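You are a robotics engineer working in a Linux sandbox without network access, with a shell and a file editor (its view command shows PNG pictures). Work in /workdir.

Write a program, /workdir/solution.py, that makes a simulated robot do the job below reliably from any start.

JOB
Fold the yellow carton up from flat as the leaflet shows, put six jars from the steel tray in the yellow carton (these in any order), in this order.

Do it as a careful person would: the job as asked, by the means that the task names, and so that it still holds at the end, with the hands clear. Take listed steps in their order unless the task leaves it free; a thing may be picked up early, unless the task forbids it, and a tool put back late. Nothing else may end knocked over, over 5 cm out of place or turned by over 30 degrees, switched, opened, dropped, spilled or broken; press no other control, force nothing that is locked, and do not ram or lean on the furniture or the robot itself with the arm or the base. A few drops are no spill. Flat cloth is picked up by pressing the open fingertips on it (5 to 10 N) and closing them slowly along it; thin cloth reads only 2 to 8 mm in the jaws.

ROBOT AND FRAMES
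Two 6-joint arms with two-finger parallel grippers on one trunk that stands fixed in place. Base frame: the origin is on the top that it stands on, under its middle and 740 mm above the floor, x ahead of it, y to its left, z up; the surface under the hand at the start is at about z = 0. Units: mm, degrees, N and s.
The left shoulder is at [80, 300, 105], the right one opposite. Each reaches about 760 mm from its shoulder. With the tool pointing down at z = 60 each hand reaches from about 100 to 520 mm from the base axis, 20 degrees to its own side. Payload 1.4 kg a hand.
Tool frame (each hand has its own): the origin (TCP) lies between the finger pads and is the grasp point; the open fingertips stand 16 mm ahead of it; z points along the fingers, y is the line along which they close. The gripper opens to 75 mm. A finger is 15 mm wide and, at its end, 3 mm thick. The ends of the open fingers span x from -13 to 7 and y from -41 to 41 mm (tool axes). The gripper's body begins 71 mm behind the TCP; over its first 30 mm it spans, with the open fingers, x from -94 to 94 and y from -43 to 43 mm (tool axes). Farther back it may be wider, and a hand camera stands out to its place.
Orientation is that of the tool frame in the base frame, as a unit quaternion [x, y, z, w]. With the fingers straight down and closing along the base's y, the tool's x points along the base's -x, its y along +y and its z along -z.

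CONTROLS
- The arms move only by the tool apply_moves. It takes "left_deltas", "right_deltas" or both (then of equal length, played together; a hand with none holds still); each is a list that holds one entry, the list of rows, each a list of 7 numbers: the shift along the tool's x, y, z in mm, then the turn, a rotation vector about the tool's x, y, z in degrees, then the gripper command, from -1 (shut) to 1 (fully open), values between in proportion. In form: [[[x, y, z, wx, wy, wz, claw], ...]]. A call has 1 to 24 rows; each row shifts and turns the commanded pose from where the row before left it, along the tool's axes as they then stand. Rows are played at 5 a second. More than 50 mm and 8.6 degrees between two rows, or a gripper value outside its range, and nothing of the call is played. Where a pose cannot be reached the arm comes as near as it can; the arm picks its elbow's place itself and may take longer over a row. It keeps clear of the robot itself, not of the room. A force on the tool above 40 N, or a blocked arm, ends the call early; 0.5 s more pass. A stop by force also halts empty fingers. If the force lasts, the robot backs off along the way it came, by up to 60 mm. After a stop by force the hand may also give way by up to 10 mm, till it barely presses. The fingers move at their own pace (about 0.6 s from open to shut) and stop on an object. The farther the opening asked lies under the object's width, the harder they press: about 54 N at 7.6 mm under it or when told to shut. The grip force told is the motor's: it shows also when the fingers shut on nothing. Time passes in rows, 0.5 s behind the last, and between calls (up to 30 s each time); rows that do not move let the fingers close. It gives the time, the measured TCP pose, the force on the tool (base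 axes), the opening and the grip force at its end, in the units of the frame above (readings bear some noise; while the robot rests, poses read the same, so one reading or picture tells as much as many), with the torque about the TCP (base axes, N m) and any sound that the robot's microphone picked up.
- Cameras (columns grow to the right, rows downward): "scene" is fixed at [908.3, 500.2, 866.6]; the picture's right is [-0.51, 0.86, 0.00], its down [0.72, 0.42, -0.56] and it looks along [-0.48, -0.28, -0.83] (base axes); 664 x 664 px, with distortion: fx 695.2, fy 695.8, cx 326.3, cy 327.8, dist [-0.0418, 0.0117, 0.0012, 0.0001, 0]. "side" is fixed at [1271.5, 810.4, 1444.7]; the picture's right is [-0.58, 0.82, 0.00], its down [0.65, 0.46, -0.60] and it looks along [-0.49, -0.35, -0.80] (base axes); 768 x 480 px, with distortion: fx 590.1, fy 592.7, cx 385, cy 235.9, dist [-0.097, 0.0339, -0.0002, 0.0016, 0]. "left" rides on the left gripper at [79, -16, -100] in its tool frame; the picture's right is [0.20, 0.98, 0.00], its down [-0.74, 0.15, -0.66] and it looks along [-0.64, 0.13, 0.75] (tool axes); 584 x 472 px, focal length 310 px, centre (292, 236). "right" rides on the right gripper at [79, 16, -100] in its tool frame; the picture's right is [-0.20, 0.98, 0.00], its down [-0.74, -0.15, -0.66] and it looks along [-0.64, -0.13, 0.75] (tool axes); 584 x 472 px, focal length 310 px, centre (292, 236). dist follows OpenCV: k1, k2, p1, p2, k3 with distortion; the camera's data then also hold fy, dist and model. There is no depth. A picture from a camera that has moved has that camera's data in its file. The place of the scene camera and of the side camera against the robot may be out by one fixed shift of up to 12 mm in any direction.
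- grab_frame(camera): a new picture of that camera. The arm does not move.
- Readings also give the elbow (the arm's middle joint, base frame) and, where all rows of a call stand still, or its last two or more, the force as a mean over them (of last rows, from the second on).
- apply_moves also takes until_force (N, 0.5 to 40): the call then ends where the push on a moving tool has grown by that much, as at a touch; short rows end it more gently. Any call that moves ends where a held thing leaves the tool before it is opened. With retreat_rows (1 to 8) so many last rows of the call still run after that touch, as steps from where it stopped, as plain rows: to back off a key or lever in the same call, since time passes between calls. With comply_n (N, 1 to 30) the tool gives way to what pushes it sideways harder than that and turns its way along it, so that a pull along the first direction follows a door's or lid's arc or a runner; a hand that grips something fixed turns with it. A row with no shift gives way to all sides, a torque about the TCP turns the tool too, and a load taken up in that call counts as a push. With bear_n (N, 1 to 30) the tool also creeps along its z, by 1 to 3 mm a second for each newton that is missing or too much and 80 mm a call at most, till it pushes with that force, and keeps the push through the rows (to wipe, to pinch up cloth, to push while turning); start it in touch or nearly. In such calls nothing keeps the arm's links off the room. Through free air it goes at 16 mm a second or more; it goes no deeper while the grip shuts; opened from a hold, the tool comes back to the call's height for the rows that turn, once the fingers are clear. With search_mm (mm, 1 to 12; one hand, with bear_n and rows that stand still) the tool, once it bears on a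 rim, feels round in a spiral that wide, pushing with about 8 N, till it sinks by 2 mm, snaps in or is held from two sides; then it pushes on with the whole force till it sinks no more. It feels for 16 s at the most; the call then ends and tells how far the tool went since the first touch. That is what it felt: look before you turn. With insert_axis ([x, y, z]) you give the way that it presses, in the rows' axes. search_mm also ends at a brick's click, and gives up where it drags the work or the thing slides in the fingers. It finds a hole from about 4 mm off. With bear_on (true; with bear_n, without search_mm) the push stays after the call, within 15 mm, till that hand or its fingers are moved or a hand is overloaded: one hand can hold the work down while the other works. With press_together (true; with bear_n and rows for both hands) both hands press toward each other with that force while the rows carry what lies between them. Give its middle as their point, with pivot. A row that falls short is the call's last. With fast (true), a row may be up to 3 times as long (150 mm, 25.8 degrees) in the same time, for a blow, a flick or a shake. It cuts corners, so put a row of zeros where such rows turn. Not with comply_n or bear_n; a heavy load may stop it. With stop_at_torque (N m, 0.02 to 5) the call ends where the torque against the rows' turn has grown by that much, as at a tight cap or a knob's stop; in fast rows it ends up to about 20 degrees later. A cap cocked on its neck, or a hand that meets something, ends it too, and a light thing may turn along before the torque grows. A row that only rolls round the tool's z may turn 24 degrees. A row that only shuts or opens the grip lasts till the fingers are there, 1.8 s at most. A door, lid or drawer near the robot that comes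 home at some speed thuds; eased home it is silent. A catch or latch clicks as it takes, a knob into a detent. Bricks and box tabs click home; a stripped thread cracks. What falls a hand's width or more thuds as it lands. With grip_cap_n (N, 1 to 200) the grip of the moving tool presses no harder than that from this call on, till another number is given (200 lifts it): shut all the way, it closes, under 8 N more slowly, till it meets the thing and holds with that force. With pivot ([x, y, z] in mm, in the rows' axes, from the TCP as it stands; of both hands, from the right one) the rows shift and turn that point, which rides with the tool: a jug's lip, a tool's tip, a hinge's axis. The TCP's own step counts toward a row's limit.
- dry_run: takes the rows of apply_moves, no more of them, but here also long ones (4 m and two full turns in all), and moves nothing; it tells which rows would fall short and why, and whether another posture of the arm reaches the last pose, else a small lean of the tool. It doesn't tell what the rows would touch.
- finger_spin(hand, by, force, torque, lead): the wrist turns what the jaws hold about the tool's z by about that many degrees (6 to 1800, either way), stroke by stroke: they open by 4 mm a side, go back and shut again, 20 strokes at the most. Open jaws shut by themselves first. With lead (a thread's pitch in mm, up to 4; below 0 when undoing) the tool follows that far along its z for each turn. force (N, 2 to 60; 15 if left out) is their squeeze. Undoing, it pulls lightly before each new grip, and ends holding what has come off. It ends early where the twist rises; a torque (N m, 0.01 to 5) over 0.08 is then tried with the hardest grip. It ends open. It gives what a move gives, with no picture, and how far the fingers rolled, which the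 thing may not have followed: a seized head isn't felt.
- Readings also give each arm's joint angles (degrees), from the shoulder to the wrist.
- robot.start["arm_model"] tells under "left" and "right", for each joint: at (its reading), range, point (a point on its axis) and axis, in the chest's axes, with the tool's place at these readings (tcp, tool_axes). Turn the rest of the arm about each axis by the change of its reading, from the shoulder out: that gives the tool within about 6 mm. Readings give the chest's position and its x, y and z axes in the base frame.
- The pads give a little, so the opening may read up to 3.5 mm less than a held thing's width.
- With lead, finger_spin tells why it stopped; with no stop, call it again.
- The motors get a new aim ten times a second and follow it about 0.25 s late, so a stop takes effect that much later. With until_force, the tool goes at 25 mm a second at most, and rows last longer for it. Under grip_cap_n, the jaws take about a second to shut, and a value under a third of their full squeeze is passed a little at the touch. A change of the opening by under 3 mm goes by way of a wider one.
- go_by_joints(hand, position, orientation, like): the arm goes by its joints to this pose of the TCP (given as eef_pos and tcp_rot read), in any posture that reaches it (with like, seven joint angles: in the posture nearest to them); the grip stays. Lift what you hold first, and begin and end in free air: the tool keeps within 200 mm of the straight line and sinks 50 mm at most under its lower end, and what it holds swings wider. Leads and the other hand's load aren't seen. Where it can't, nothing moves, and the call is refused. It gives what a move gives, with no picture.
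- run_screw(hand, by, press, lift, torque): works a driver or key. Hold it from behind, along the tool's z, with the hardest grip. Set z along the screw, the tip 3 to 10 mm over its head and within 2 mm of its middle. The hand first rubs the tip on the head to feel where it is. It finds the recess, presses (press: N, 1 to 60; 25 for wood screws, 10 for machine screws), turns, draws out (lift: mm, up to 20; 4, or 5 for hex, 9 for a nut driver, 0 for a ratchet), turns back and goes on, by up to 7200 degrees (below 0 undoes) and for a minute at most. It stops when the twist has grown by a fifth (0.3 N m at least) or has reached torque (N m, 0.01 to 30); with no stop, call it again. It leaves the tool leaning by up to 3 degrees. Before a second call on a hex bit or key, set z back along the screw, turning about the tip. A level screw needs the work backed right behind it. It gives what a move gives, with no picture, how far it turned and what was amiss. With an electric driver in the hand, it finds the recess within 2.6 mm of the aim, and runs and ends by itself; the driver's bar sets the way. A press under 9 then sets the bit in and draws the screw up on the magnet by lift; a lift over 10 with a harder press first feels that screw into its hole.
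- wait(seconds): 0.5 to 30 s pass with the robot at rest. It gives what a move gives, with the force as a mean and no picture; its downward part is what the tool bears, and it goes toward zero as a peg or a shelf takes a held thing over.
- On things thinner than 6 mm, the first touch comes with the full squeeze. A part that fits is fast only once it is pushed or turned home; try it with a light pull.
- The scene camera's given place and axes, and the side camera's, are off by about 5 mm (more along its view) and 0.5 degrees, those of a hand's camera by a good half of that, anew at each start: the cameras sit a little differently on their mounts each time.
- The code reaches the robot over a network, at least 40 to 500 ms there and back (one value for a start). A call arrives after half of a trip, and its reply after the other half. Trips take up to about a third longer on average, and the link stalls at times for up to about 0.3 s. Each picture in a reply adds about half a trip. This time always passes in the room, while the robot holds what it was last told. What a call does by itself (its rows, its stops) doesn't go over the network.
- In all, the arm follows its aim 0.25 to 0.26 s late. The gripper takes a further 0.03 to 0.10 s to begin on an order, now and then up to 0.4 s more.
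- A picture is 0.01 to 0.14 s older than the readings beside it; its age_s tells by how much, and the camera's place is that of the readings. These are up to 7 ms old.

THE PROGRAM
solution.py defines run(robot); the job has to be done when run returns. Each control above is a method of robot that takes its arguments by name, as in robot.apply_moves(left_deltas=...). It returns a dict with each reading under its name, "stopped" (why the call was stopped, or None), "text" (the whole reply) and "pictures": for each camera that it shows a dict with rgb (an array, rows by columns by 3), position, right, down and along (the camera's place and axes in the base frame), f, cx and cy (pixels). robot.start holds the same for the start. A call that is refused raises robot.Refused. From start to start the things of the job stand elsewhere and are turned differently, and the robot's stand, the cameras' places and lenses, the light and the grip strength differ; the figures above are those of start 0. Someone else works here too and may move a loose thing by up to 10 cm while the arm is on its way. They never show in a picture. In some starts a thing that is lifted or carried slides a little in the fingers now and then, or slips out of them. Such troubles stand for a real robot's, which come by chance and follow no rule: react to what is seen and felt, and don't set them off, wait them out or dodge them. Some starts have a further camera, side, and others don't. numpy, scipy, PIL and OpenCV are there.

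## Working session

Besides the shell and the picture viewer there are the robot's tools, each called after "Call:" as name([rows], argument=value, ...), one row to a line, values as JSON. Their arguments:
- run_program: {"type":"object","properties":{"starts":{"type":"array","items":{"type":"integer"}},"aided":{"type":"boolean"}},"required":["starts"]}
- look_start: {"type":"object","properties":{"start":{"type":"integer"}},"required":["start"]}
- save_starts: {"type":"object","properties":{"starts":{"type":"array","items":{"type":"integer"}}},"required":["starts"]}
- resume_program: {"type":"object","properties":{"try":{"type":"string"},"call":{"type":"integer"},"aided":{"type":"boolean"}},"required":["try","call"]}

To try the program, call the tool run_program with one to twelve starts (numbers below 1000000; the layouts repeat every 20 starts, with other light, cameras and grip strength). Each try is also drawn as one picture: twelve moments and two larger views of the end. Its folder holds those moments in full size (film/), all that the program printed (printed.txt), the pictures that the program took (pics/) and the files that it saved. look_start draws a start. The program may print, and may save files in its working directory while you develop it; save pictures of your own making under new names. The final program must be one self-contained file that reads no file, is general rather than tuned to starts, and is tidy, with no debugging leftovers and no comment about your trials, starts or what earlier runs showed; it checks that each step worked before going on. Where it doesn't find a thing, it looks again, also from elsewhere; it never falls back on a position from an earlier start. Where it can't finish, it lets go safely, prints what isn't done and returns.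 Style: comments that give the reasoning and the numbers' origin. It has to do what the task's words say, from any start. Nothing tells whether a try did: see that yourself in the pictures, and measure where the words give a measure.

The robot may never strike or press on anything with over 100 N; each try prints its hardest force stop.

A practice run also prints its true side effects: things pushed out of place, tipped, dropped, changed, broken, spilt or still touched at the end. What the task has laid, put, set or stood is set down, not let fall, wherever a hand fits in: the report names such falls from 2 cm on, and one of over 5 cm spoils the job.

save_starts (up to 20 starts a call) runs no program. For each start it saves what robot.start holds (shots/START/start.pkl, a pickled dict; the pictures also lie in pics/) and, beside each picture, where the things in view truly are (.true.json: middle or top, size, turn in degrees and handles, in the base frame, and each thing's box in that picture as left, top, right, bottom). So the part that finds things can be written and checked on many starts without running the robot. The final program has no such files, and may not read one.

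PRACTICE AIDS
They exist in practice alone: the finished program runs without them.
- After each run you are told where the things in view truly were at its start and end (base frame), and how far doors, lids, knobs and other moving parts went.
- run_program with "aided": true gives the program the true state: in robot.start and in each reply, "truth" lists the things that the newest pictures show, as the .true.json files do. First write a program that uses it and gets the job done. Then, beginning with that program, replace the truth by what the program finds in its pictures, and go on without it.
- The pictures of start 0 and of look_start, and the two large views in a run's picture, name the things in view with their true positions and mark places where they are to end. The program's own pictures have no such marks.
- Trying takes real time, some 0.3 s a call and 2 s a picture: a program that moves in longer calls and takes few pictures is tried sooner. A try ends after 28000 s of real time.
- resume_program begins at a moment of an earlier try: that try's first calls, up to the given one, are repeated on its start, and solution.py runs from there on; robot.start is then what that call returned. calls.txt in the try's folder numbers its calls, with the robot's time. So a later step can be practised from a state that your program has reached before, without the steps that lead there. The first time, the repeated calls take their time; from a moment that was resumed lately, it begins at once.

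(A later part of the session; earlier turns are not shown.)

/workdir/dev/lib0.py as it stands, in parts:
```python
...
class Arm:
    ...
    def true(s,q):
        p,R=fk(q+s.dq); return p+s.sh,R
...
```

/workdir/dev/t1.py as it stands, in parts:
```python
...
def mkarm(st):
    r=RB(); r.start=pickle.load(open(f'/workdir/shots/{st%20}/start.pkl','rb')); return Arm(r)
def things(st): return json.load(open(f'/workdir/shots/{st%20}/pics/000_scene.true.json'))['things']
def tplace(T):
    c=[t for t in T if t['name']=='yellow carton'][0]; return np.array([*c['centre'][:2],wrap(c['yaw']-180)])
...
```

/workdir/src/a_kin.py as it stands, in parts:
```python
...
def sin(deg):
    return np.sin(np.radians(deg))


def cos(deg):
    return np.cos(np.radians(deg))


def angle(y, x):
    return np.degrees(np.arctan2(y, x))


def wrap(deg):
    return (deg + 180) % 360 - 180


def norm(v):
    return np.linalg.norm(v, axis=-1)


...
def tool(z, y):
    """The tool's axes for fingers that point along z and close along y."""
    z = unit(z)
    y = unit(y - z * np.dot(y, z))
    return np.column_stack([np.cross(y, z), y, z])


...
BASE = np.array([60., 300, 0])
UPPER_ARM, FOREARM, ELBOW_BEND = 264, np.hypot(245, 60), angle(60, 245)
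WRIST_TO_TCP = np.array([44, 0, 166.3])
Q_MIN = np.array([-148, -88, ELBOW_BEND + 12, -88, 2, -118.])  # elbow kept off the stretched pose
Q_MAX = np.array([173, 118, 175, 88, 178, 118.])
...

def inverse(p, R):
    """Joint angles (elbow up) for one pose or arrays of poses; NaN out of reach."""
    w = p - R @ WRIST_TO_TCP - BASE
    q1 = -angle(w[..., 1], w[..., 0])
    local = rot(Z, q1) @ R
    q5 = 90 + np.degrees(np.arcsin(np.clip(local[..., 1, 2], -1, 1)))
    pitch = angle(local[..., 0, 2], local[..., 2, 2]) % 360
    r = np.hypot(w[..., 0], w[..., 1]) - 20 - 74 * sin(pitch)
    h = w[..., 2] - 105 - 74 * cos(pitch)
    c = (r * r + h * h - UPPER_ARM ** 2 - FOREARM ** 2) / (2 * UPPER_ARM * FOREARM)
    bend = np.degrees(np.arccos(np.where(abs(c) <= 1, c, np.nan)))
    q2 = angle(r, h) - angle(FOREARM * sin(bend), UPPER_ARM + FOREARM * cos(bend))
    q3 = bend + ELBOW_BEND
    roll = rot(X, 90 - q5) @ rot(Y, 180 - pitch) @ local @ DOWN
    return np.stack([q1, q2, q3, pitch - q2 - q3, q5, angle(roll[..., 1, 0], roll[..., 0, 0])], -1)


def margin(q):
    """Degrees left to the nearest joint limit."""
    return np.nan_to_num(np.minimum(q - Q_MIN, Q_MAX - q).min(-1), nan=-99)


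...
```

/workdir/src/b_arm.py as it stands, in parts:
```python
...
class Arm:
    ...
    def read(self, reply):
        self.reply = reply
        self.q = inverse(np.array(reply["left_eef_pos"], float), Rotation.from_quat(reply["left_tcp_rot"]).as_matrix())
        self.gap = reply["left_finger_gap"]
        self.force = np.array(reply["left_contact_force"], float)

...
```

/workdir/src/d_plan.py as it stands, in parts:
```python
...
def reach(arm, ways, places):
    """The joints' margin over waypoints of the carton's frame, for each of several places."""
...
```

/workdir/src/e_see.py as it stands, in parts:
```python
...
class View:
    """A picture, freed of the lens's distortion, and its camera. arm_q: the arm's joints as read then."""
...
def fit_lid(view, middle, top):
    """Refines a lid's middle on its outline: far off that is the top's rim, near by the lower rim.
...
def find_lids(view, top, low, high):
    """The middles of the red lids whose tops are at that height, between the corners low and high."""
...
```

```bash
cd /workdir; cat src/e_see.py
```

```text
# ---------------------------------------------------------------- pictures

# What the open fingers and the gripper hide in the hand camera's picture (pixels).
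FINGERS = np.array([(207, 160), (10, 320), (45, 472), (490, 472), (545, 405), (480, 305), (390, 192), (366, 188),
                    (334, 290), (334, 358), (282, 358), (278, 382), (186, 378), (224, 195)])
JAR_RADIUS, JAR_HEIGHT, TRAY_FLOOR = 26, 100, 4


class View:
    """A picture, freed of the lens's distortion, and its camera. arm_q: the arm's joints as read then."""

    def __init__(self, picture, arm_q):
        self.q, self.on_hand = arm_q, "dist" not in picture
        self.given = np.array(picture["position"], float), np.column_stack([picture[k] for k in ("right", "down", "along")])
        self.place, self.axes = self.given
        self.focal = np.array([picture["f"], picture.get("fy", picture["f"])])
        self.centre = np.array([picture["cx"], picture["cy"]])
        rgb = np.ascontiguousarray(picture["rgb"])
        if not self.on_hand:
            matrix = np.vstack([np.column_stack([np.diag(self.focal), self.centre]), Z])
            rgb = cv2.undistort(rgb, matrix, np.array(picture["dist"], float))
        self.rgb = cv2.GaussianBlur(rgb.astype(np.float32), (0, 0), 0.6)
        r, g, b = np.moveaxis(self.rgb, 2, 0)
        bright = self.rgb.max(2) + 15
        # Ratios of colours hardly change in shadow. The card reads about 0.7, the table and floor 0.1 at most.
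        self.yellow = np.clip(((np.minimum(r, 1.2 * g) - b) / bright - 0.38) / 0.2, -1, 1)
        self.red = (r - np.maximum(g, b)) / bright
        hue = (g - b) / (abs(r - np.minimum(g, b)) + 10)  # near 0 on the lids, 0.4 on orange
        self.lid = np.clip(np.minimum((self.red - 0.24) / 0.12, (0.27 - hue) / 0.1), -1, 1)
        self.light = np.log(r + g + b + 30)
        self.hidden = np.zeros(r.shape, np.uint8)
        if self.on_hand:
            cv2.fillPoly(self.hidden, [FINGERS], 1)

    def mount(self, arm, error):
        """Puts the camera where it truly is. error: shift (mm) and turn (degrees) in its own axes."""
        place, axes = self.given
        self.place, self.axes = place + axes @ error[:3], axes @ from_rotvec(error[3:])
        if self.on_hand:
            (p, R), true = forward(self.q), arm.pose(self.q)
            self.place, self.axes = true.p + true.R @ R.T @ (self.place - p), true.R @ R.T @ self.axes
        return self

    def pixels(self, points):
        local = (points - self.place) @ self.axes
        return local[..., :2] / np.maximum(local[..., 2:], 1) * self.focal + self.centre

    def rays(self, pixels):
        flat = (pixels - self.centre) / self.focal
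        return flat @ self.axes[:, :2].T + self.axes[:, 2]

    def ground(self, pixels, z=0):
        rays = self.rays(pixels)
        return self.place + rays * (z - self.place[2]) / rays[..., 2:]

    def sample(self, image, pixels):
        """The image's values at rows of pixels; NaN where they are hidden or out of the picture."""
        pixels = np.clip(pixels, -9, 9999).astype(np.float32)
        values = cv2.remap(image, pixels, None, cv2.INTER_LINEAR, borderMode=cv2.BORDER_REPLICATE)
        values[cv2.remap(self.hidden, pixels, None, cv2.INTER_NEAREST, borderValue=1) > 0] = np.nan
        return values

    def from_above(self, image, xs, ys, z=0):
        """The image laid out on the plane at height z: a row for each x, a column for each y."""
        points = np.stack(np.broadcast_arrays(xs[:, None], ys, z), -1)
        ahead = (points - self.place) @ self.axes[:, 2] > 20
        return np.where(ahead, self.sample(image, self.pixels(points)), np.nan)

    def hide_rod(self, a, b, radius):
        ends = np.round(self.pixels(np.array([a, b]))).astype(int).tolist()
        depth = min((a - self.place) @ self.axes[:, 2], (b - self.place) @ self.axes[:, 2])
        if depth > 60:
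            cv2.line(self.hidden, *ends, 1, int(2 * radius * self.focal[0] / depth) + 1)

    def hide(self, arm, jars):
        """Marks what the arm and the jars (their feet) may cover."""
        p, R, points, _ = chain(self.q + arm.zero)
        p, points = p + arm.shift, points + arm.shift
        self.hide_rod(BASE + 30 * Z, points[1], 52)
        if not self.on_hand:
            body = p + R @ [-44, 0, -85]
            for a, b, radius in zip(points[1:5], [*points[2:5], body], (48, 48, 58, 52)):
                self.hide_rod(a, b, radius)
            self.hide_rod(body, p + R @ [79, -16, -100], 22)
            for side in SIDES:
                self.hide_rod(p + R @ [-40, 45 * side, -70], p + R @ [-5, 38 * side, 8], 18)
            self.hide_rod(p + R @ [-40, -45, -70], p + R @ [-40, 45, -70], 36)
        for foot in jars:
            self.hide_rod(foot + 15 * Z, foot + (JAR_HEIGHT - 10) * Z, JAR_RADIUS + 7)
        return self


def settle(residuals, x, prior, sigma, scale):
    """Least squares that gives little weight to residuals far over scale, with a prior on each number."""
    r, step = residuals(x), np.zeros(len(x))
    J = np.column_stack([(residuals(x + 0.01 * way) - r) / 0.01 for way in np.eye(len(x))])
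    for _ in range(6):
        weight = 0.15 / (scale ** 2 + (r + J @ step) ** 2)  # neighbouring points on an edge share their error
        step = -np.linalg.solve(J.T * weight @ J + np.diag(sigma ** -2.), J.T * weight @ r + (x - prior) / sigma ** 2)
    return x + step


def crossing(values, steps):
    """For each row, the step at which it best parts into positive before and negative after; else NaN."""
    k = np.minimum(np.cumsum(np.nan_to_num(values), 1).argmax(1), len(steps) - 2)
    before, after = values[np.arange(len(k)), k], values[np.arange(len(k)), k + 1]
    return np.where((before > 0) & (after < 0), steps[k] + (steps[1] - steps[0]) * before / (before - after + 1e-9), np.nan)


# ---------------------------------------------------------------- finding the carton

def faces(carton):
    """The panels' corners (padded to five) and normals in the base frame."""
    corners, normals = zip(*carton.panels().values())
    corners = np.array([np.vstack([c, c[:5 - len(c)]]) for c in corners])
    return carton.world(corners), np.array(normals) @ rot(Z, carton.place[2]).T


def first_hit(view, pixels, corners, normals):
    """The depth at which each pixel's ray first meets the card; infinite where it passes by."""
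    rays = view.rays(pixels)
    depth = np.einsum("pi,pi->p", corners[:, 0] - view.place, normals) / (rays @ normals.T + 1e-9)
    sides = np.cross(corners - view.place, np.roll(corners, -1, 1) - view.place)
    turns = np.einsum("ni,pki->npk", rays, sides)
    inside = (turns >= -1e-6).all(2) | (turns <= 1e-6).all(2)
    return np.where(inside & (depth > 0), depth, np.inf).min(1)


class Edges:
    """Points on the carton's visible edges, each matched to the place in a picture where that edge lies.
    Against the background that is where the yellow ends; card against card shows as a change of shade."""

    def __init__(self, view, carton, radius, shades=False):
        corners, normals = faces(carton)
        lengths = norm(np.roll(corners, -1, 1) - corners)
        spots = np.array([(p, k, (i + 0.5) / n) for (p, k), length in np.ndenumerate(lengths)
                          for n in [int(length / 11 + 0.3)] for i in range(n)])
        self.view, self.panel, self.corner, self.share = view, spots[:, 0].astype(int), spots[:, 1].astype(int), spots[:, 2:]
        self.face = np.zeros((len(spots), 1))
        points = self.points(corners, normals)
        at = view.pixels(points)
        along = view.pixels(corners[self.panel, (self.corner + 1) % 5]) - at
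        across = unit(along[:, ::-1] * [1, -1] + 1e-9)
        inward = view.pixels(corners.mean(1)[self.panel]) - at
        across *= -np.sign((across * inward).sum(1) + 1e-9)[:, None]
        depth = (points - view.place) @ view.axes[:, 2]
        seen = (depth > 40) & (first_hit(view, at, corners, normals) > depth - 5)
        free = [np.isinf(first_hit(view, at + far * across, corners, normals)) for far in (1.5, 3.5, radius)]
        outline = seen & np.all(free, 0)
        # Of the card's two faces, the one that stands farther out in the picture makes the outline.
        lean = ((view.pixels(points + normals[self.panel]) - at) * across).sum(1)
        self.face = (np.sign(lean) * outline * CARD / 2)[:, None]
        at = view.pixels(self.points(corners, normals))
        steps = np.linspace(-radius, radius, int(min(4 * radius, 60)) + 1)
        lines = at[:, None] + steps[:, None] * across[:, None]
        yellow = view.sample(view.yellow, lines)
        offset = crossing(yellow, steps)
        outline &= np.isfinite(yellow[:, len(steps) // 2])
        self.good = outline & np.isfinite(offset)
        self.found, self.sought = self.good.sum(), outline.sum()
        self.weight = np.ones(len(at))
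        if shades:
            slope = abs(np.gradient(view.sample(view.light, lines), steps, axis=1))
            k = np.nan_to_num(slope * np.exp(-(steps / radius) ** 2)).argmax(1)
            shaded = seen & ~np.any(free, 0) & (slope[np.arange(len(k)), k] > 0.08) & (yellow.min(1) > -0.5)
            offset[shaded], self.weight[shaded] = steps[k][shaded], 0.5
            self.good |= shaded
        self.across, self.target = across, at + np.nan_to_num(offset)[:, None] * across

    def points(self, corners, normals):
        a, b = corners[self.panel, self.corner], corners[self.panel, (self.corner + 1) % 5]
        return a + (b - a) * self.share + self.face * normals[self.panel]

    def residuals(self, corners, normals):
        off = self.view.pixels(self.points(corners, normals)) - self.target
        return ((off * self.across).sum(1) * self.weight)[self.good]


SHRINK = 3  # the coarse search works on a picture this many times smaller


def silhouette(view, carton, shrink=1):
    image = np.zeros(np.array(view.hidden.shape) // shrink, np.uint8)
    for outline in (view.pixels(faces(carton)[0]) + 0.5) / shrink - 0.5:
        cv2.fillConvexPoly(image, np.round(outline * 16).astype(np.int32), 1, shift=4)
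    return image


def coarse_place(view, carton, shift, turn):
    """The place within shift (mm) and turn (degrees) of the carton's at which it covers the most yellow."""
    evidence = view.yellow * (view.hidden == 0)
    evidence = cv2.resize(evidence, tuple(np.array(evidence.shape[::-1]) // SHRINK), interpolation=cv2.INTER_AREA)
    middle = view.pixels(carton.world([0, 0, 0]))
    pad = int(shift * view.focal[0] / norm(carton.world([0, 0, 0]) - view.place) / SHRINK) + 1
    evidence = np.pad(evidence, pad)
    best = []
    for yaw in carton.place[2] + np.arange(-turn, turn + 1, 6):
        image = silhouette(view, carton.moved([*carton.place[:2], yaw]), SHRINK)
        x, y, w, h = cv2.boundingRect(image)
        scores = cv2.matchTemplate(evidence[y:y + h + 2 * pad, x:x + w + 2 * pad],
                                   image[y:y + h, x:x + w].astype(np.float32), cv2.TM_CCORR)
        _, score, _, at = cv2.minMaxLoc(scores)
        best.append((score, *view.ground(middle + (np.array(at) - pad) * SHRINK)[:2], yaw))
    return carton.moved(max(best)[1:])


def fit_carton(view, carton, loose=None, radii=(10, 5, 3)):
    """Refines the place, and the folds in loose (crease: how far off it may be), on the edges.
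    Also gives the share of the outline that the picture confirms."""
    loose = loose or {}
    prior = x = np.r_[carton.place, [carton.folds[crease] for crease in loose]]
    sigma = np.array([30, 30, 10, *loose.values()], float)

    def model(x):
        return carton.moved(x[:3], zip(loose, x[3:]))

    for radius in radii:
        edges = Edges(view, model(x), radius, shades=bool(loose) and radius < 6)
        x = settle(lambda x: edges.residuals(*faces(model(x))), x, prior, sigma, radius / 5)
    edges = Edges(view, model(x), 2.5)
    return model(x), edges.found / max(edges.sought, 40)


def scan_folds(view, carton, crease, angles):
    """The fold of one crease at which the carton covers the most yellow. The expected fold wins a near tie."""
    evidence = view.yellow * (view.hidden == 0)
    area = (view.focal[0] / norm(carton.world([0, 0, 0]) - view.place)) ** 2  # pixels to a square mm
    options = [carton] + [carton.moved(folds={crease: deg}) for deg in angles]
    return max(options, key=lambda option: evidence[silhouette(view, option) > 0].sum() / area -
               4 * abs(option.folds[crease] - carton.folds[crease]))


def calibrate(arm, views, touches, blank):
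    """The flat blank, seen from several postures and touched, is the calibration target: it gives the
    joints' zero errors, both cameras' errors, and the blank's own place. Priors are the task's figures."""
    prior = x = np.r_[np.zeros(21), blank.place]
    sigma = np.array([0.5, 2, 2, 4, 4, 4, 2, 2, 6, 3, 3, 3, 0.4, 0.4, 0.4, 12, 12, 12, 0.7, 0.7, 0.7, 50, 50, 20])

    def apply(x):
        arm.zero, arm.shift = x[:6], x[6:9]
        for view in views:
            view.mount(arm, x[9:15] if view.on_hand else x[15:21])
        return blank.moved(x[21:])

    def residuals(x):
        model = faces(apply(x))
        # The touch counts as much as a whole edge. The lowest corner of the shut tips is what touched.
        heights = [way.p[2] + (SHUT_TIPS @ way.R[2]).min() - CARD for way in map(arm.pose, touches)]
        return np.concatenate([e.residuals(*model) for e in edges] + [np.repeat(heights, 20) * 0.5])

    for radius in (60, 40, 20, 10, 5, 3, 3):
        carton = apply(x)
        edges = [Edges(view, carton, radius if view.on_hand else max(3, radius / 5)) for view in views]
        x = settle(residuals, x, prior, sigma, radius / 6)
    return apply(x), x[9:15], x[15:21], min(e.found / max(e.sought, 1) for e in edges)


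SHUT_TIPS = np.array([[x, y, TIP] for x in (-9, 3) for y in (-3, 3)], float)


# ---------------------------------------------------------------- finding the table's edge, the leaflet and the jars

def straight_edge(rises, xs, ys, slopes, length):
    """The stretch of that length along which the pictures change most: its two ends, and the mean change.
    rises: for each picture, from above, the change toward greater y."""
    rises = np.array(rises)
    rise = (np.nansum(rises, 0) / np.maximum(np.isfinite(rises).sum(0), 1)).astype(np.float32)
    step, best = ys[1] - ys[0], []
    count = int(length / (xs[1] - xs[0]))
    for slope in slopes:
        columns = np.arange(len(ys)) + slope * (xs[:, None] - xs.mean()) / step
        sheared = ndimage.map_coordinates(rise, np.broadcast_arrays(np.arange(len(xs))[:, None], columns), order=1)
        summed = np.cumsum(sheared, 0)
        scores = (summed[count:] - summed[:-count]) / count
        i, k = np.unravel_index(scores.argmax(), scores.shape)
        best.append((scores[i, k], [[x, ys[k] + slope * (x - xs.mean())] for x in xs[[i, i + count]]]))
    score, ends = max(best)
    return np.array(ends), score


def find_table_edge(views):
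    """The y at which the grey top ends and the red floor shows. Only from above the top is that the edge itself."""
    xs, ys = np.arange(100, 700, 6.), np.arange(280, 520, 1.)
    rises = [np.clip(view.from_above(view.red, xs, ys + 2.5) - view.from_above(view.red, xs, ys - 2.5), -0.3, 0.3)
             for view in views if view.on_hand]
    return straight_edge(rises, xs, ys, np.arange(-0.06, 0.061, 0.005), 580)


def find_leaflet(views):
    """The ends of the leaflet's foot (420 mm long), where the table's grey gives way to its paler card."""
    xs, ys = np.arange(0, 800, 6.), np.arange(-130, 110, 2.)
    rises = []
    for view in views:
        light = np.where((view.yellow > 0) | (view.lid > 0), np.nan, view.light)
        rises.append(np.clip(view.from_above(light, xs, ys - 4) - view.from_above(light, xs, ys + 4), -0.15, 0.15))
    return straight_edge(rises, xs, ys, np.arange(-0.4, 0.41, 0.01), 420)


LID_RADIUS, LID_HEIGHT = 26.5, 14


def fit_lid(view, middle, top):
    """Refines a lid's middle on its outline: far off that is the top's rim, near by the lower rim.
    Also gives the share of the outline that the picture confirms."""
    out = rot(Z, np.arange(0, 360, 10)) @ X
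    for radius in (9, 5, 3):
        far = out[:, :2] @ (middle - view.place[:2]) > LID_RADIUS * -1.
        heights = np.where(far, top, top - LID_HEIGHT)[:, None] * Z
        steps = np.linspace(-radius, radius, 25)
        lines = np.r_[middle, 0] + heights[:, None] + (LID_RADIUS + steps[:, None]) * out[:, None]
        offset = crossing(view.sample(view.lid, view.pixels(lines)), steps)
        good = np.isfinite(offset)
        middle = middle + settle(lambda x: out[good, :2] @ x - offset[good], np.zeros(2), 0, np.full(2, 20.), radius / 4)
    return middle, np.mean(abs(np.nan_to_num(offset, nan=9)) < 2.2)


def find_lids(view, top, low, high):
    """The middles of the red lids whose tops are at that height, between the corners low and high."""
    xs, ys = (np.arange(a - 40, b + 40, 3.) for a, b in zip(low, high))
    red = np.nan_to_num(view.from_above(view.lid, xs, ys, top - LID_HEIGHT / 2)).astype(np.float32)
    far = np.hypot(*np.mgrid[-14:15, -14:15]) * 3
    disc, ring = (cv2.filter2D(red, -1, mask / mask.sum()) for mask in (far < 22, (far > 33) & (far < 42)))
    score = np.where(disc > 0.3, disc - 0.6 * ring, 0)
    peaks = np.argwhere((score == ndimage.maximum_filter(score, 15)) & (score > 0.7))
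    lids = []
    for i, k in peaks[np.argsort(-score[tuple(peaks.T)])][:12]:
        middle, share = fit_lid(view, np.array([xs[i], ys[k]]), top)
        if share > 0.4 and all(norm(middle - other) > 40 for other in lids):
            lids.append(middle)
    return np.reshape(lids, (-1, 2))


TRAY = np.array([[140, 95], [-140, 95], [-140, -95], [140, -95]], float)  # its rim, which is 14 mm high


def tray_corners(place):
    return placed(np.c_[TRAY, np.zeros(4)], np.array([place], float))[0]


def find_tray(view, middle, yaws, shift):
    """The place, within shift (mm) of middle, at which the tray's rim lies on the most edges; and their share."""
    cell = 2.5
    xs, ys = (np.arange(-shift - 175, shift + 176, cell) + at for at in middle)
    light = view.from_above(view.light, xs, ys, 12)
    slopes = np.nan_to_num(np.gradient(light)).astype(np.float32)
    best = []
    for yaw in yaws:
        corners = tray_corners([0, 0, yaw])[:, :2]
        score = 0
        for k in (0, 1):  # each pair of sides counts only the edges that run along it
            across = unit(corners[k + 1] - corners[k + 2])
            edges = np.minimum(abs(np.tensordot(across, slopes, 1)) / 0.12, 1).astype(np.float32)
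            mask = np.zeros((141, 141), np.float32)
            for a, b in (corners[k:k + 2], -corners[k:k + 2]):
                cv2.line(mask, *np.round(np.array([a, b])[:, ::-1] / cell + 70).astype(int).tolist(), 1, 2)
            score = score + cv2.matchTemplate(edges, mask, cv2.TM_CCORR) / mask.sum() / 2
        _, top, _, (k, i) = cv2.minMaxLoc(score)
        best.append((top, xs[i + 70], ys[k + 70], yaw))
    return np.array(max(best)[1:]), max(best)[0]
```

```bash
cd /workdir; cat dev/hook.py dev/e.py dev/mock.py dev/t1.py dev/t4.py dev/t5.py dev/mont.py mk.sh L; ls runs; ls runs/024_start3; cat shots/0/pics/*scene.true.json | head -c 3000
```

```text
# ======== dev hooks
import pickle, os, time, json, traceback, sys
np.set_printoptions(precision=1, suppress=True, linewidth=200)
MOCK='MOCKSTATE' in os.environ; T0=time.time(); LOG=None; STATE=os.environ.get('MOCKSTATE','/workdir/dev/state2.pkl'); SHOTS=[]; H={}
def log(*a):
    global LOG
    if LOG is None: LOG=open('log.txt','a')
    print(*a,file=LOG,flush=True)
NAMES={'front wall':('wall',1),'back wall':('wall',-1)}
for _n,_u in (('left',1),('right',-1)):
    NAMES.update({f'{_n} front ear':('ear',_u,1),f'{_n} back ear':('ear',_u,-1),f'{_n} outer wall':('outer',_u),f'{_n} wall top':('top',_u),f'{_n} inner wall':('inner',_u)})
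def short(k): return k[0][0]+''.join('+' if x>0 else '-' for x in k[1:])
def fstr(f): return ' '.join(f'{short(k)}{v:.0f}' for k,v in f.items() if abs(v)>1.5)
def truth_of(things):
    T={t['name'].replace('yellow carton','').strip():t for t in things or []}
    if '' not in T: return None
    return np.array([*T['']['centre'][:2],T['']['yaw']-180.]),{NAMES[k]:t['now'] for k,t in T.items() if k in NAMES},T['']['centre'][2],T['']['tilt']
class Spy:
    def __init__(s,r): s.r=r; s.start=r.start; s.n=0; s.last=r.start; s.Refused=getattr(r,'Refused',Exception); s.quiet=False
    def __getattr__(s,name):
        def f(**k):
            o=getattr(s.r,name)(**k); s.n+=1
            if 'truth' in o: s.last=o
            a=H.get('arm')
            if name=='grab_frame': SHOTS.append(dict(cam=k['camera'],n=s.n,pic=o['pictures'][k['camera']],q=a.q,gap=a.gap,truth=o.get('truth'),zero=a.zero,shift=a.shift))
            elif name!='dry_run':
                a.read(o); t=truth_of(o.get('truth')); fr=[x for x in traceback.extract_stack()[:-1] if x.name not in('play','wait','f','<module>')]
                extra=[l[:160] for l in o['text'].split('\n') if l and not l.startswith(('left_','right_','chest','clock','left joints allow','right joints allow'))]
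                if not s.quiet or extra: log(s.n,f"{o['clock']:.0f}s",fr[-1].name,'p',a.now.p.round().astype(int),'e',(a.now.p-a.aim.p).round().astype(int),'f',a.force.round().astype(int),'g',a.gap,*(('|',t[0].astype(int),f'z{t[2]:.0f}' if t[2]>2 else '',f't{t[3]}' if t[3] else '',fstr(t[1])) if t else ()),*extra)
            if a is not None:
                with open(STATE,'ab') as fh: pickle.dump(dict(n=s.n,clock=o.get('clock',0),q=a.q,aim_q=a.aim_q,aim_gap=a.aim_gap,zero=a.zero,shift=a.shift,carton=(H['eyes'].carton.place,H['eyes'].carton.folds) if 'eyes' in H and hasattr(H['eyes'],'carton') else None,jars=getattr(H.get('eyes'),'jars',None)),fh)
            return o
        return f
def restore(spy,arm):
    if spy.start['clock']==0: return None
    L=[]
    with open(STATE,'rb') as fh:
        try:
            while 1: L.append(pickle.load(fh))
        except EOFError: pass
    h=min(L[::-1],key=lambda h:np.abs(h['q']-arm.q).max()+0.02*abs(h['clock']-spy.start['clock']))
    log('resume',h['n'],np.abs(h['q']-arm.q).max().round(2),h['clock'],spy.start['clock'])
    spy.n=globals().get('CALL',h['n']); arm.aim_q,arm.aim_gap,arm.zero,arm.shift=h['aim_q'],h['aim_gap'],h['zero'],h['shift']; return h
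class TrueEyes:
    def __init__(s,spy,edge=362,h=None):
        s.spy=spy; s.edge=edge; s.jars=h['jars'] if h else np.array([t['centre'][:2] for t in spy.start['truth'] if t['name']=='jar'])
        s.look(Carton(*h['carton'][0],h['carton'][1]) if h else Carton(0,0,0))
    def look(s,guess):
        t=truth_of(s.spy.last['truth'])
        s.carton=guess if MOCK and hasattr(s,'carton') else guess.moved(t[0],t[1])
        c,size,a=cv2.minAreaRect(s.jars.astype(np.float32)); tray=cv2.boxPoints((c,(size[0]+108,size[1]+108),a))
        s.table=Table(s.edge,[tray,np.array([[-200,-300],[800,-300],[800,10],[-200,10.]]),np.array([[65*cos(a),65*sin(a)] for a in range(0,360,20)])])
        log('   look: guess',guess.place,'->',s.carton.place,fstr(s.carton.folds))
def guard(f):
    def run(robot):
        spy=Spy(robot); arm=H['arm']=Arm(spy)
        h=restore(spy,arm)
        if not MOCK: arm.zero=np.array([-0.08,-0.59,0.93,-3.27,0.15,2.95]); arm.shift=np.array([-9.5,0.2,2.6])
        eyes=H['eyes']=TrueEyes(spy,h=h); w=Work(arm,eyes)
        try: f(w,arm,spy)
        except Exception as e: log('FAIL',[(x.name,x.line[:60]) for x in traceback.extract_tb(e.__traceback__)[1:5]],repr(e))
        pickle.dump(SHOTS,open('shots.pkl','wb')); log('real',round(time.time()-T0))
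    return run
VIEWS=[[-18,17,100,82,41,48], [-27,5,96,79,48,103], [-25,-5,80,80,50,90], [-12,-36,124,82,53,79], [10,-40,110,84,90,0], [40,1,106,82,105,-9]]
@guard
def run(w,arm,spy):
    arm.zero=np.zeros(6); arm.shift=np.zeros(3)
    for i,q in enumerate(VIEWS):
        way=arm.pose(np.array(q,float)); log(way.p, lowest(way), way.p+way.R@[79,-16,-100])
        arm.play(arm.route(way,110)+[way])
        spy.grab_frame(camera='left')
        if i in (2,3): spy.grab_frame(camera='scene')
    for k,R in ((0,tool(-Z,Y)),(1,tool([0.3,-0.6,-1],Y))):
        down=at_tip(w.carton.world([60*k,0,3]),R,0)
        up=arm.eased(down.but(35*Z))
        arm.play(arm.route(up,40)+arm.line(up,down.but(force=-8*Z),12)+[down.but(force=-8*Z)])
        SHOTS.append(dict(cam='touch',q=arm.q,n=spy.n))
        arm.play([up])
import sys,os,pickle,json,numpy as np
from scipy.spatial.transform import Rotation as Rot
os.makedirs('/tmp/mock',exist_ok=True); os.chdir('/tmp/mock'); os.environ['MOCKSTATE']='/dev/null'
src=open('/workdir/solution.py').read()
for st in eval('np.r_['+sys.argv[1]+']'):
    if os.path.exists('log.txt'): os.remove('log.txt')
    G={}; exec(compile(src,'/workdir/solution.py','exec'),G)
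    d=pickle.load(open(f'/workdir/shots/{st}/start.pkl','rb')); d['truth']=json.load(open(f'/workdir/shots/{st}/pics/000_scene.true.json'))['things']
    d['truth']=[t for t in d['truth'] if t['name']!='jar']+[t for t in d['truth'] if t['name']=='jar']
    class R:
        start=d; mock=1
        def __init__(s): s.p=np.array(d['left_eef_pos']); s.R=Rot.from_quat(d['left_tcp_rot']).as_matrix(); s.o=dict(d); s.o['text']=''; s.o['stopped']=None
        def apply_moves(s,left_deltas,**k):
            for r in left_deltas[0]:
                if np.linalg.norm(r[:3])>50 or np.linalg.norm(r[3:6])>8.6: raise RuntimeError(f'row too long {np.round(r,1)}')
                s.p=s.p+s.R@r[:3]; s.R=s.R@G['from_rotvec'](r[3:6])
            s.o=dict(s.o); s.o.update({'left_eef_pos':s.p,'left_tcp_rot':Rot.from_matrix(s.R).as_quat(),'left_finger_gap':max(2,(r[6]+1)*37.5),'clock':s.o['clock']+0.2*len(left_deltas[0])+0.8}); return s.o
        def wait(s,seconds): s.o['clock']+=seconds; return s.o
        def grab_frame(s,camera): return s.o
    r=R(); G['run'](r)
    t=open('log.txt').read(); print(st,f"{r.o['clock']:.0f}s",' '.join(l.split('->')[1].split(']')[0].replace('.',' ').replace('  ',' ')[:0]+str(np.array(l.split('->')[1].split(']')[0].strip(' [').split(),float).round().astype(int)).replace('  ',' ') for l in t.split('\n') if 'look:' in l) if len(sys.argv)>2 else '',t[t.find('FAIL'):].replace('\n',' ') if 'FAIL' in t else t.split('\n')[-2])
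import sys,time,pickle,json,glob
src=''.join(open(f).read() for f in sorted(glob.glob('/workdir/src/[a-y]_*.py')))
exec(compile(src,'src','exec'))
np.set_printoptions(precision=1,suppress=True,linewidth=200)
class RB: pass
def mkarm(st):
    r=RB(); r.start=pickle.load(open(f'/workdir/shots/{st%20}/start.pkl','rb')); return Arm(r)
def things(st): return json.load(open(f'/workdir/shots/{st%20}/pics/000_scene.true.json'))['things']
def tplace(T):
    c=[t for t in T if t['name']=='yellow carton'][0]; return np.array([*c['centre'][:2],wrap(c['yaw']-180)])
def draw(view,carton,edges=None):
    im=view.rgb[:,:,::-1].clip(0,255).astype('u1').copy(); im[view.hidden>0]=im[view.hidden>0]//2+np.uint8([60,0,0])
    e=edges or Edges(view,carton,3,True)
    for o in view.pixels(faces(carton)[0]): cv2.polylines(im,[np.round(o*16).astype('i4')],True,(255,0,255),1,cv2.LINE_AA,4)
    for p in e.target[e.good]: cv2.circle(im,tuple(np.round(p).astype(int)),1,(255,255,0),-1)
    return im
def first_blank(v):
    c=coarse_place(v,Carton(320,200,0),160,84); c=coarse_place(v,c,40,6); return fit_carton(v,c)
if __name__=='__main__':
    for st in range(20):
        arm=mkarm(st); t=time.time(); v=View(arm.robot.start['pictures']['scene'],arm.q).hide(arm,[])
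        c,s=first_blank(v); print(st,c.place-tplace(things(st)),round(s,2),round(time.time()-t,2),end=' | ')
    print()
    for st in (3,9,12,17):
        S=pickle.load(open(f'runs/024_start{st}/shots.pkl','rb')); arm=mkarm(st); t=time.time()
        V=[View(s['pic'],s['q']).hide(arm,[]) for s in S if 'pic' in s]; TT=[s['q'] for s in S if s['cam']=='touch']
        c,_=first_blank([v for v in V if not v.on_hand][0])
        for touches in ([],TT[:1]):
            b,h,sc,q=calibrate(arm,V,touches,c)
            print(st,'zero',arm.zero,'sh',arm.shift,'hand',h,'scene',sc,'blank',b.place-tplace(things(st)),round(q,2),round(time.time()-t,1))
            print('   touch',np.array([w.p[2]+(SHUT_TIPS@w.R[2]).min()-3 for w in map(arm.pose,TT)]),'res',[float(np.median(abs(Edges(v,b,3).residuals(*faces(b)))).round(2)) for v in V])
import os; os.environ['OPENBLAS_NUM_THREADS']='1'
exec(open('dev/t1.py').read().split("if __name__")[0])
from mont import mont
ims=[]
for st in range(20):
    T=things(st); J=np.array([t['centre'][:2] for t in T if t['name']=='jar']); arm=mkarm(st)
    v=View(arm.robot.start['pictures']['scene'],arm.q); L=find_lids(v,104,(400,-200),(950,360))
    v.hide(arm,np.c_[L,[4]*len(L)]); t=time.time()
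    p,sc=find_tray(v,L.mean(0),np.arange(0,180,3),60); t=time.time()-t
    c,size,a=cv2.minAreaRect(J.astype('f4')); a=(a+90*(size[0]<size[1]))%180
    print(st,len(L),p[:2]-L.mean(0),round(p[2]-a),round(sc,2),round(t,1),end=' | ')
    im=v.rgb[:,:,::-1].astype('u1').copy(); px=v.pixels(tray_corners(p)+12*Z); cv2.polylines(im,[px.round().astype('i4')],True,(255,0,255),1)
    for l in L: cv2.circle(im,tuple(v.pixels(np.r_[l,104]).round().astype(int)),2,(255,255,0),-1)
    m=px.mean(0).astype(int); im=np.pad(im,((170,170),(170,170),(0,0)))[m[1]:m[1]+290,m[0]:m[0]+340]
    if st in (0,2,5,6,9,11,12,18): ims.append((im,st))
mont(ims,4,400)
exec(open('dev/t1.py').read().split("if __name__")[0])
ims=[]
for st,i,zero,sc in ((17,3,[-0.1,-1.6,1.2,-2.1,0.7,-0.9],[-8.3,6.1,2.5,-0.1,-0.5,0.2]),(17,5,[-0.1,-1.6,1.2,-2.1,0.7,-0.9],[-8.3,6.1,2.5,-0.1,-0.5,0.2]),(9,3,[.1,-1.2,1.2,-1.6,1.5,1.1],[-0.4,0.9,-2.2,-0.1,-0.4,-0.1])):
    S=pickle.load(open(f'runs/024_start{st}/shots.pkl','rb')); arm=mkarm(st); arm.zero=np.array(zero)
    v=View(S[i]['pic'],S[i]['q']).mount(arm,np.array(sc)); w=arm.pose(v.q); print(w.R.T@unit(w.p-v.place))
    xs,zs=np.meshgrid(np.arange(-170,130,.6),np.arange(-270,40,.6)); P=w.p+np.stack([xs,0*xs,zs],-1)@w.R.T
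    im=cv2.remap(v.rgb,v.pixels(P).astype('f4'),None,cv2.INTER_CUBIC); im=(np.sqrt(im.clip(0,255)/255)*255)[:,:,::-1].astype('u1').copy()
    for x in range(-150,130,50): cv2.line(im,(int((x+170)/.6),0),(int((x+170)/.6),999),(255,255,0),1); cv2.putText(im,str(x),(int((x+170)/.6),12),0,.4,(255,255,0))
    for z in range(-250,40,50): cv2.line(im,(0,int((z+270)/.6)),(999,int((z+270)/.6)),(255,255,0),1); cv2.putText(im,str(z),(0,int((z+270)/.6)),0,.4,(255,255,0))
    ims.append(im)
cv2.imwrite('v/a.png',np.hstack(ims))
print([t for t in json.load(open('shots/0/pics/000_side.true.json'))['things'] if 'tray' in t['name']], {t['name'] for s in range(20) for c in('side','scene','left','right') for t in json.load(open(f'shots/{s}/pics/000_{c}.true.json'))['things'] if 'carton' not in t['name']})
import sys, pickle, cv2, numpy as np
def mont(ims,cols,w,out='v/a.png'):
    h=int(w*0.81); o=[]
    for im,t in ims:
        k=min(w/im.shape[1],h/im.shape[0]); r=cv2.resize(im,None,fx=k,fy=k,interpolation=cv2.INTER_AREA if k<1 else cv2.INTER_CUBIC)[:h,:w]
        c=np.zeros((h,w,3),np.uint8); c[:r.shape[0],:r.shape[1]]=r; cv2.putText(c,str(t),(3,16),0,0.55,(255,255,0),2); o.append(c)
    while len(o)%cols: o.append(np.zeros_like(o[0]))
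    cv2.imwrite(out,np.vstack([np.hstack(o[i:i+cols]) for i in range(0,len(o),cols)]))
if __name__=='__main__':
    import glob
    d=sorted(glob.glob('runs/*'))[-1] if sys.argv[1]=='-' else glob.glob(f'runs/{sys.argv[1]}*')[0]
    S=pickle.load(open(d+'/shots.pkl','rb'))
    cols=int(sys.argv[2]); w=int(sys.argv[3]); sel=eval('np.r_['+sys.argv[4]+']') if len(sys.argv)>4 else range(len(S))
    ims=[]
    for i in sel:
        if i>=len(S): continue
        im=S[i]['pic']['rgb'][:,:,::-1]
        if S[i]['cam']=='scene' and len(sys.argv)>5:
            x0,y0,x1,y1=map(int,sys.argv[5].split(',')); im=im[y0:y1,x0:x1]
        ims.append((im,f"{i}:{S[i]['n']}"))
    mont(ims,cols,w)
#!/bin/bash
cd /workdir; cat src/[a-y]_*.py dev/hook.py ${1:-dev/e.py} > solution.py
#!/bin/bash
d=$(ls -d /workdir/runs/* | tail -1); cut -c1-${1:-220} $d/log.txt | sed 's/  */ /g; s/\[ /[/g; s/\.0,/,/g'
002_start0
003_start8
004_start8
005_start8
006_start8
007_start8
008_start8
009_start8
010_start8
011_start8
012_start8
013_start8
014_start8
015_start8
016_start8
017_start8
018_start8
019_start8
020_start8
021_start8
022_start8
023_start8
024_start12
024_start17
024_start3
024_start9
calls.txt
film
film.png
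log.txt
pics
printed.txt
shots.pkl
solution.py
{"time_s": 0.0, "things": [{"name": "yellow carton", "centre": [294.0, 211.0, 2.0], "size": [261.0, 183.0, 3.0], "yaw": -158.0, "tilt": 0, "foot_top_z": [0.0, 3.0], "box": [295, 215, 432, 360]}, {"name": "jar", "centre": [773.0, 209.0, 54.0], "size": [52.0, 52.0, 100.0], "yaw": -154.0, "tilt": 0, "foot_top_z": [4.0, 104.0], "box": [141, 495, 201, 566]}, {"name": "jar", "centre": [687.0, 199.0, 54.0], "size": [52.0, 52.0, 100.0], "yaw": -170.0, "tilt": 0, "foot_top_z": [4.0, 104.0], "box": [180, 432, 234, 503]}, {"name": "jar", "centre": [763.0, 296.0, 54.0], "size": [52.0, 52.0, 100.0], "yaw": -162.0, "tilt": 0, "foot_top_z": [4.0, 104.0], "box": [210, 527, 265, 596]}, {"name": "jar", "centre": [677.0, 286.0, 54.0], "size": [52.0, 52.0, 100.0], "yaw": -179.0, "tilt": 0, "foot_top_z": [4.0, 104.0], "box": [247, 461, 295, 530]}, {"name": "jar", "centre": [697.0, 112.0, 54.0], "size": [52.0, 52.0, 100.0], "yaw": -165.0, "tilt": 0, "foot_top_z": [4.0, 104.0], "box": [118, 406, 175, 476]}, {"name": "jar", "centre": [783.0, 122.0, 54.0], "size": [52.0, 52.0, 100.0], "yaw": 173.0, "tilt": 0, "foot_top_z": [4.0, 104.0], "box": [76, 466, 140, 536]}, {"name": "yellow carton left outer wall", "centre": [440.0, 270.0, 2.0], "moves": "turns", "axis": [0.38, -0.93, 0.0], "pivot": [415.0, 260.0, 2.0], "now": 0.0, "shut_open": [90.0, 0.0], "box": [288, 344, 420, 393]}, {"name": "yellow carton left wall top", "centre": [467.0, 281.0, 2.0], "moves": "turns", "axis": [0.38, -0.93, 0.0], "pivot": [464.0, 280.0, 2.0], "now": 0.0, "shut_open": [90.0, 0.0], "box": [291, 376, 415, 396]}, {"name": "yellow carton left front ear", "centre": [407.0, 382.0, 2.0], "handles": [[443.0, 393.0, 2.0]], "moves": "turns", "axis": [0.38, -0.93, 0.0], "pivot": [367.0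, 369.0, 2.0], "now": 0.0, "shut_open": [90.0, 0.0], "box": [418, 359, 455, 415]}, {"name": "yellow carton left inner wall", "centre": [495.0, 292.0, 2.0], "handles": [[512.0, 299.0, 2.0]], "moves": "turns", "axis": [0.38, -0.93, 0.0], "pivot": [470.0, 282.0, 2.0], "now": 0.0, "shut_open": [90.0, 0.0], "box": [286, 379, 414, 428]}, {"name": "yellow carton front wall", "centre": [249.0, 320.0, 2.0], "moves": "turns", "axis": [0.93, 0.38, 0.0], "pivot": [259.0, 295.0, 2.0], "now": 0.0, "shut_open": [90.0, 0.0], "box": [420, 228, 463, 364]}, {"name": "yellow carton left back ear", "centre": [495.0, 166.0, 2.0], "handles": [[528.0, 184.0, 2.0]], "moves": "turns", "axis": [0.38, -0.93, 0.0], "pivot": [457.0, 149.0, 2.0], "now": 0.0, "shut_open": [90.0, 0.0], "box": [256, 339, 294, 394]}, {"name": "leaflet", "centre": [344.0, -99.0, 133.0], "size": [420.0, 193.0, 265.0], "yaw": -178.0, "tilt": 0, "foot_top_z": [0.0, 265.0], "box": [19, 9, 302, 344]}, {"name": "yellow carton back wall", "centre": [338.0, 101.0, 2.0], "moves": "turns", "axis": [-0.93, -0.38, 0.0], "pivot": [328.0, 126.0, 2.0], "now": 0.0, "shut_open": [90.0, 0.0], "box": [261, 212, 322, 344]}, {"name": "yellow carton right outer wall", "centre": [148.0, 151.0, 2.0
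```

View /workdir/start0/pics/000_scene.png

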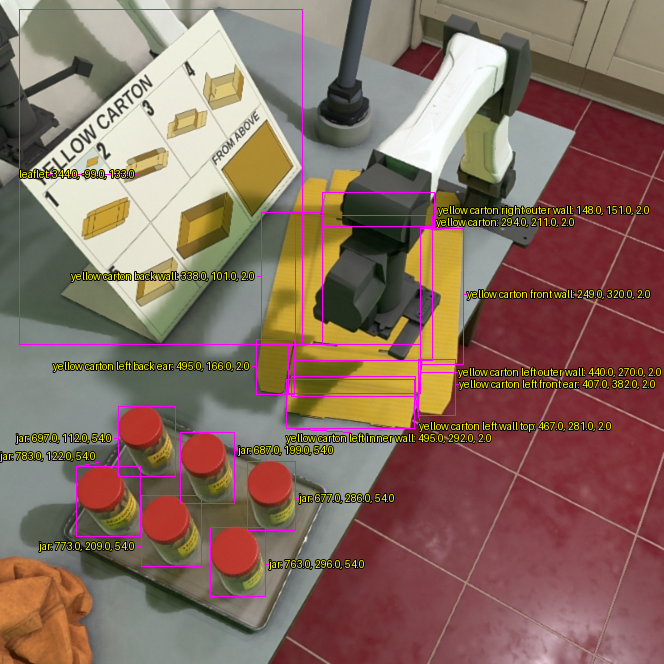

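```bash
cd /workdir; cat > dev/t6.py <<'E'
exec(open('dev/t1.py').read().split("if __name__")[0])
oth={}
for st in range(20):
    A={}
    for c in('side','scene','left','right'):
        try: T=json.load(open(f'shots/{st}/pics/000_{c}.true.json'))['things']
        except: continue
        for t in T:
            if 'carton' not in t['name']: A[t['name'],tuple(t['centre'])]=t
    J=np.array([k[1][:2] for k in A if k[0]=='jar']); c,size,a=cv2.minAreaRect(J.astype('f4')); a=(a+90*(size[0]<size[1]))%180
    lf=[t for k,t in A.items() if k[0]=='leaflet'][0]
    print(st,'blank',tplace(things(st)).astype(int),'tray',np.round(c).astype(int),round(a),'r',np.sort(norm(J-BASE[:2])).astype(int),'leaf',np.array(lf['centre'][:2]).astype(int),int(wrap(lf['yaw']-180)),[(k[0],k[1][:2]) for k in A if k[0] not in('jar','leaflet')])
arm=mkarm(0)
for tilt in (0,15,30,45,55,65):
    rs=np.arange(100,800,5.); R=tool([sin(tilt),0,-cos(tilt)],Y)
    print(tilt,[ (z,int(rs[m].min()),int(rs[m].max())) for z in (10,88,130,205) for m in [margin(inverse(BASE+rs[:,None]*X+z*Z,R))>2] if m.any()])
E
python3 dev/t6.py; for r in 011 012 013 014 017 019 020 022 023; do python3 - <<E
import pickle,glob
d=glob.glob('/workdir/runs/${r}_*')[0]
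try:
    S=pickle.load(open(d+'/shots.pkl','rb')); print('$r',[(s['cam'][0],s['n']) for s in S], S[0].keys() if '$r'=='023' else '')
except Exception as e: print('$r',e)
E
done
```

```text
0 blank [294 211  22] tray [730 204] 97 r [617 635 664 703 718 744] leaf [344 -99] 2 []
1 blank [283 186   1] tray [695  93] 1 r [570 603 654 683 739 765] leaf [ 380 -115] 0 []
2 blank [304 216   6] tray [667 135] 90 r [569 587 618 654 670 697] leaf [311 -99] -7 []
3 blank [315 213  19] tray [715 188] 95 r [604 622 652 690 705 731] leaf [ 394 -113] -7 []
4 blank [285 172   9] tray [659 183] 95 r [548 569 601 634 652 680] leaf [351 -98] -3 []
5 blank [280 232  16] tray [667 219] 81 r [569 573 579 654 658 664] leaf [343 -88] -2 []
6 blank [347 211  21] tray [780 206] 82 r [682 686 690 768 772 775] leaf [ 499 -109] -7 []
7 blank [376 190   4] tray [731 142] 85 r [639 646 665 725 732 748] leaf [ 333 -115] -4 []
8 blank [293 197  -1] tray [733 199] 77 r [636 637 650 722 723 734] leaf [ 362 -116] 2 []
9 blank [331 206   8] tray [723  51] 94 r [636 668 711 718 747 786] leaf [323 -94] 7 []
10 blank [358 188   3] tray [718 168] 76 r [627 631 638 714 716 723] leaf [329 -86] 2 []
11 blank [290 155   8] tray [699 120] 177 r [568 590 655 674 742 759] leaf [ 360 -102] 0 []
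12 blank [310 212  -6] tray [669 164] 89 r [568 581 607 654 666 688] leaf [315 -97] 6 []
13 blank [359 233  14] tray [737 205] 95 r [626 641 668 712 725 749] leaf [389 -91] 1 []
14 blank [296 192   3] tray [715 170] 100 r [600 628 666 683 708 743] leaf [330 -89] 4 []
15 blank [288 236   0] tray [667 135] 90 r [569 587 618 654 670 697] leaf [ 380 -115] 0 []
16 blank [299 199  -6] tray [664 190] 85 r [569 570 585 655 656 669] leaf [ 353 -113] -4 []
17 blank [314 231 -11] tray [724 210] 91 r [619 627 648 705 712 731] leaf [ 437 -106] 16 []
18 blank [269 191   2] tray [623  93] 85 r [541 558 588 626 641 668] leaf [ 270 -118] -1 []
19 blank [309 224 -10] tray [743 103] 80 r [664 668 683 750 753 767] leaf [382 -86] 0 []
0 [(10, 100, 465), (88, 100, 415), (130, 100, 365)]
15 [(10, 100, 530), (88, 100, 495), (130, 100, 475), (205, 155, 380)]
30 [(10, 100, 595), (88, 100, 565), (130, 100, 545), (205, 100, 490)]
45 [(10, 135, 660), (88, 100, 635), (130, 100, 615), (205, 100, 570)]
55 [(10, 245, 695), (88, 140, 675), (130, 115, 660), (205, 115, 620)]
65 [(10, 305, 725), (88, 185, 715), (130, 165, 700), (205, 135, 670)]
011 [('s', 11), ('l', 12), ('s', 24), ('l', 25)] 
012 [('s', 39)] 
013 [('s', 55), ('l', 56)] 
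014 [('s', 59), ('s', 62), ('s', 64), ('s', 68), ('s', 70), ('s', 72), ('s', 75), ('l', 76)] 
017 [('s', 64), ('s', 66), ('l', 67)] 
019 [('s', 62), ('s', 64), ('s', 67), ('s', 70), ('s', 73), ('s', 75), ('l', 76)] 
020 [('s', 66), ('s', 70), ('s', 72), ('l', 73)] 
022 [('s', 65), ('s', 68), ('s', 70), ('l', 71)] 
023 [('s', 74), ('l', 75)] dict_keys(['cam', 'n', 'pic', 'q', 'gap', 'truth', 'zero', 'shift'])
```

```bash
cd /workdir; cp -r src src_old1; python3 - <<'E'
import re
s=open('src/a_kin.py').read()
old=s[s.index('def inverse(p, R):'):s.index('def margin(q):')]
new='''def inverse(p, R):
    """Joint angles (elbow up) for one pose or arrays of poses; NaN out of reach."""
    x, y, z = np.moveaxis(p - R @ WRIST_TO_TCP - BASE, -1, 0)
    out = np.hypot(x, y)
    # The tool's axes as seen along and across the arm's own plane.
    along = (x * R[..., 0, 2] + y * R[..., 1, 2]) / out
    across = (x[..., None] * R[..., 1, :] - y[..., None] * R[..., 0, :]) / out[..., None]
    pitch = angle(along, R[..., 2, 2]) % 360
    r, h = out - 20 - 74 * sin(pitch), z - 105 - 74 * cos(pitch)
    c = (r * r + h * h - UPPER_ARM ** 2 - FOREARM ** 2) / (2 * UPPER_ARM * FOREARM)
    bend = np.degrees(np.arccos(np.where(abs(c) <= 1, c, np.nan)))
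    q2 = angle(r, h) - angle(FOREARM * sin(bend), UPPER_ARM + FOREARM * cos(bend))
    q3 = bend + ELBOW_BEND
    q5 = 90 + np.degrees(np.arcsin(np.clip(across[..., 2], -1, 1)))
    return np.stack([-angle(y, x), q2, q3, pitch - q2 - q3, q5, angle(-across[..., 0], across[..., 1])], -1)


'''
open('src/a_kin.py','w').write(s.replace(old,new))
s=open('src/e_see.py').read()
old=s[s.index('    peaks = np.argwhere((score == ndimage.maximum_filter'):s.index('    return np.reshape(lids, (-1, 2))')]
new='''    lids = []
    while score.max() > 0.7:
        i, k = np.unravel_index(score.argmax(), score.shape)
        middle, share = fit_lid(view, np.array([xs[i], ys[k]]), top)
        if share > 0.4 and all(norm(middle - other) > 40 for other in lids):
            lids.append(middle)
        score[np.hypot(xs[:, None] - xs[i], ys - ys[k]) < 30] = 0
'''
open('src/e_see.py','w').write(s.replace(old,new))
E
cat > dev/t7.py <<'E'
exec(open('dev/t1.py').read().split("if __name__")[0])
rng=np.random.default_rng(0); q=rng.uniform(Q_MIN,Q_MAX,(300,6)); P,R=map(np.array,zip(*map(forward,q))); e=abs(inverse(P,R)-q).max(1); print((e<1e-6).mean())
t=time.time(); inverse(np.tile(P,(1000,1)),np.tile(R,(1000,1,1))); print(time.time()-t)
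for st in range(20):
    T=things(st); J=np.array([t['centre'][:2] for t in T if t['name']=='jar']); arm=mkarm(st)
    v=View(arm.robot.start['pictures']['scene'],arm.q); t=time.time(); L=find_lids(v,104,(400,-200),(950,360)); t=time.time()-t
    d=np.array([l-J[norm(J-l).argmin()] for l in L]); print(st,len(L),len(J),d.mean(0),abs(d-d.mean(0)).max().round(1),round(t,2),end=' | ')
E
python3 dev/t7.py
```

```text
0.7833333333333333
0.3359689712524414
0 6 6 [8.7 5.8] 0.8 0.05 | 1 6 6 [-10.4 -12.8] 1.5 0.13 | 2 6 6 [-6.   5.5] 0.8 0.1 | 3 6 6 [-7.9  5.8] 2.3 0.12 | 4 6 6 [-24.   -5.1] 1.6 0.13 | 5 6 6 [12.1 -3.1] 2.0 0.05 | 6 6 6 [ -0.8 -13.4] 1.8 0.06 | 7 6 6 [ 3.4 -5.9] 1.4 0.05 | 8 6 6 [-0.3 -5.3] 0.9 0.05 | 9 6 6 [0.5 8.9] 1.0 0.14 | 10 6 6 [3.1 3. ] 2.4 0.06 | 11 6 6 [-2.6 -2.6] 1.7 0.13 | 12 6 6 [-0. -5.] 2.4 0.08 | 13 6 6 [-2.3  4.2] 1.6 0.04 | 14 6 6 [-6.4  6.6] 1.6 0.09 | 15 6 6 [ 0.7 -7.9] 1.5 0.03 | 16 6 6 [ 7.7 -5.2] 0.7 0.08 | 17 6 6 [-14.6  10.1] 0.7 0.04 | 18 6 6 [ -4.6 -22.7] 1.5 0.07 | 19 6 6 [5.7 9.3] 1.1 0.08 | 
```

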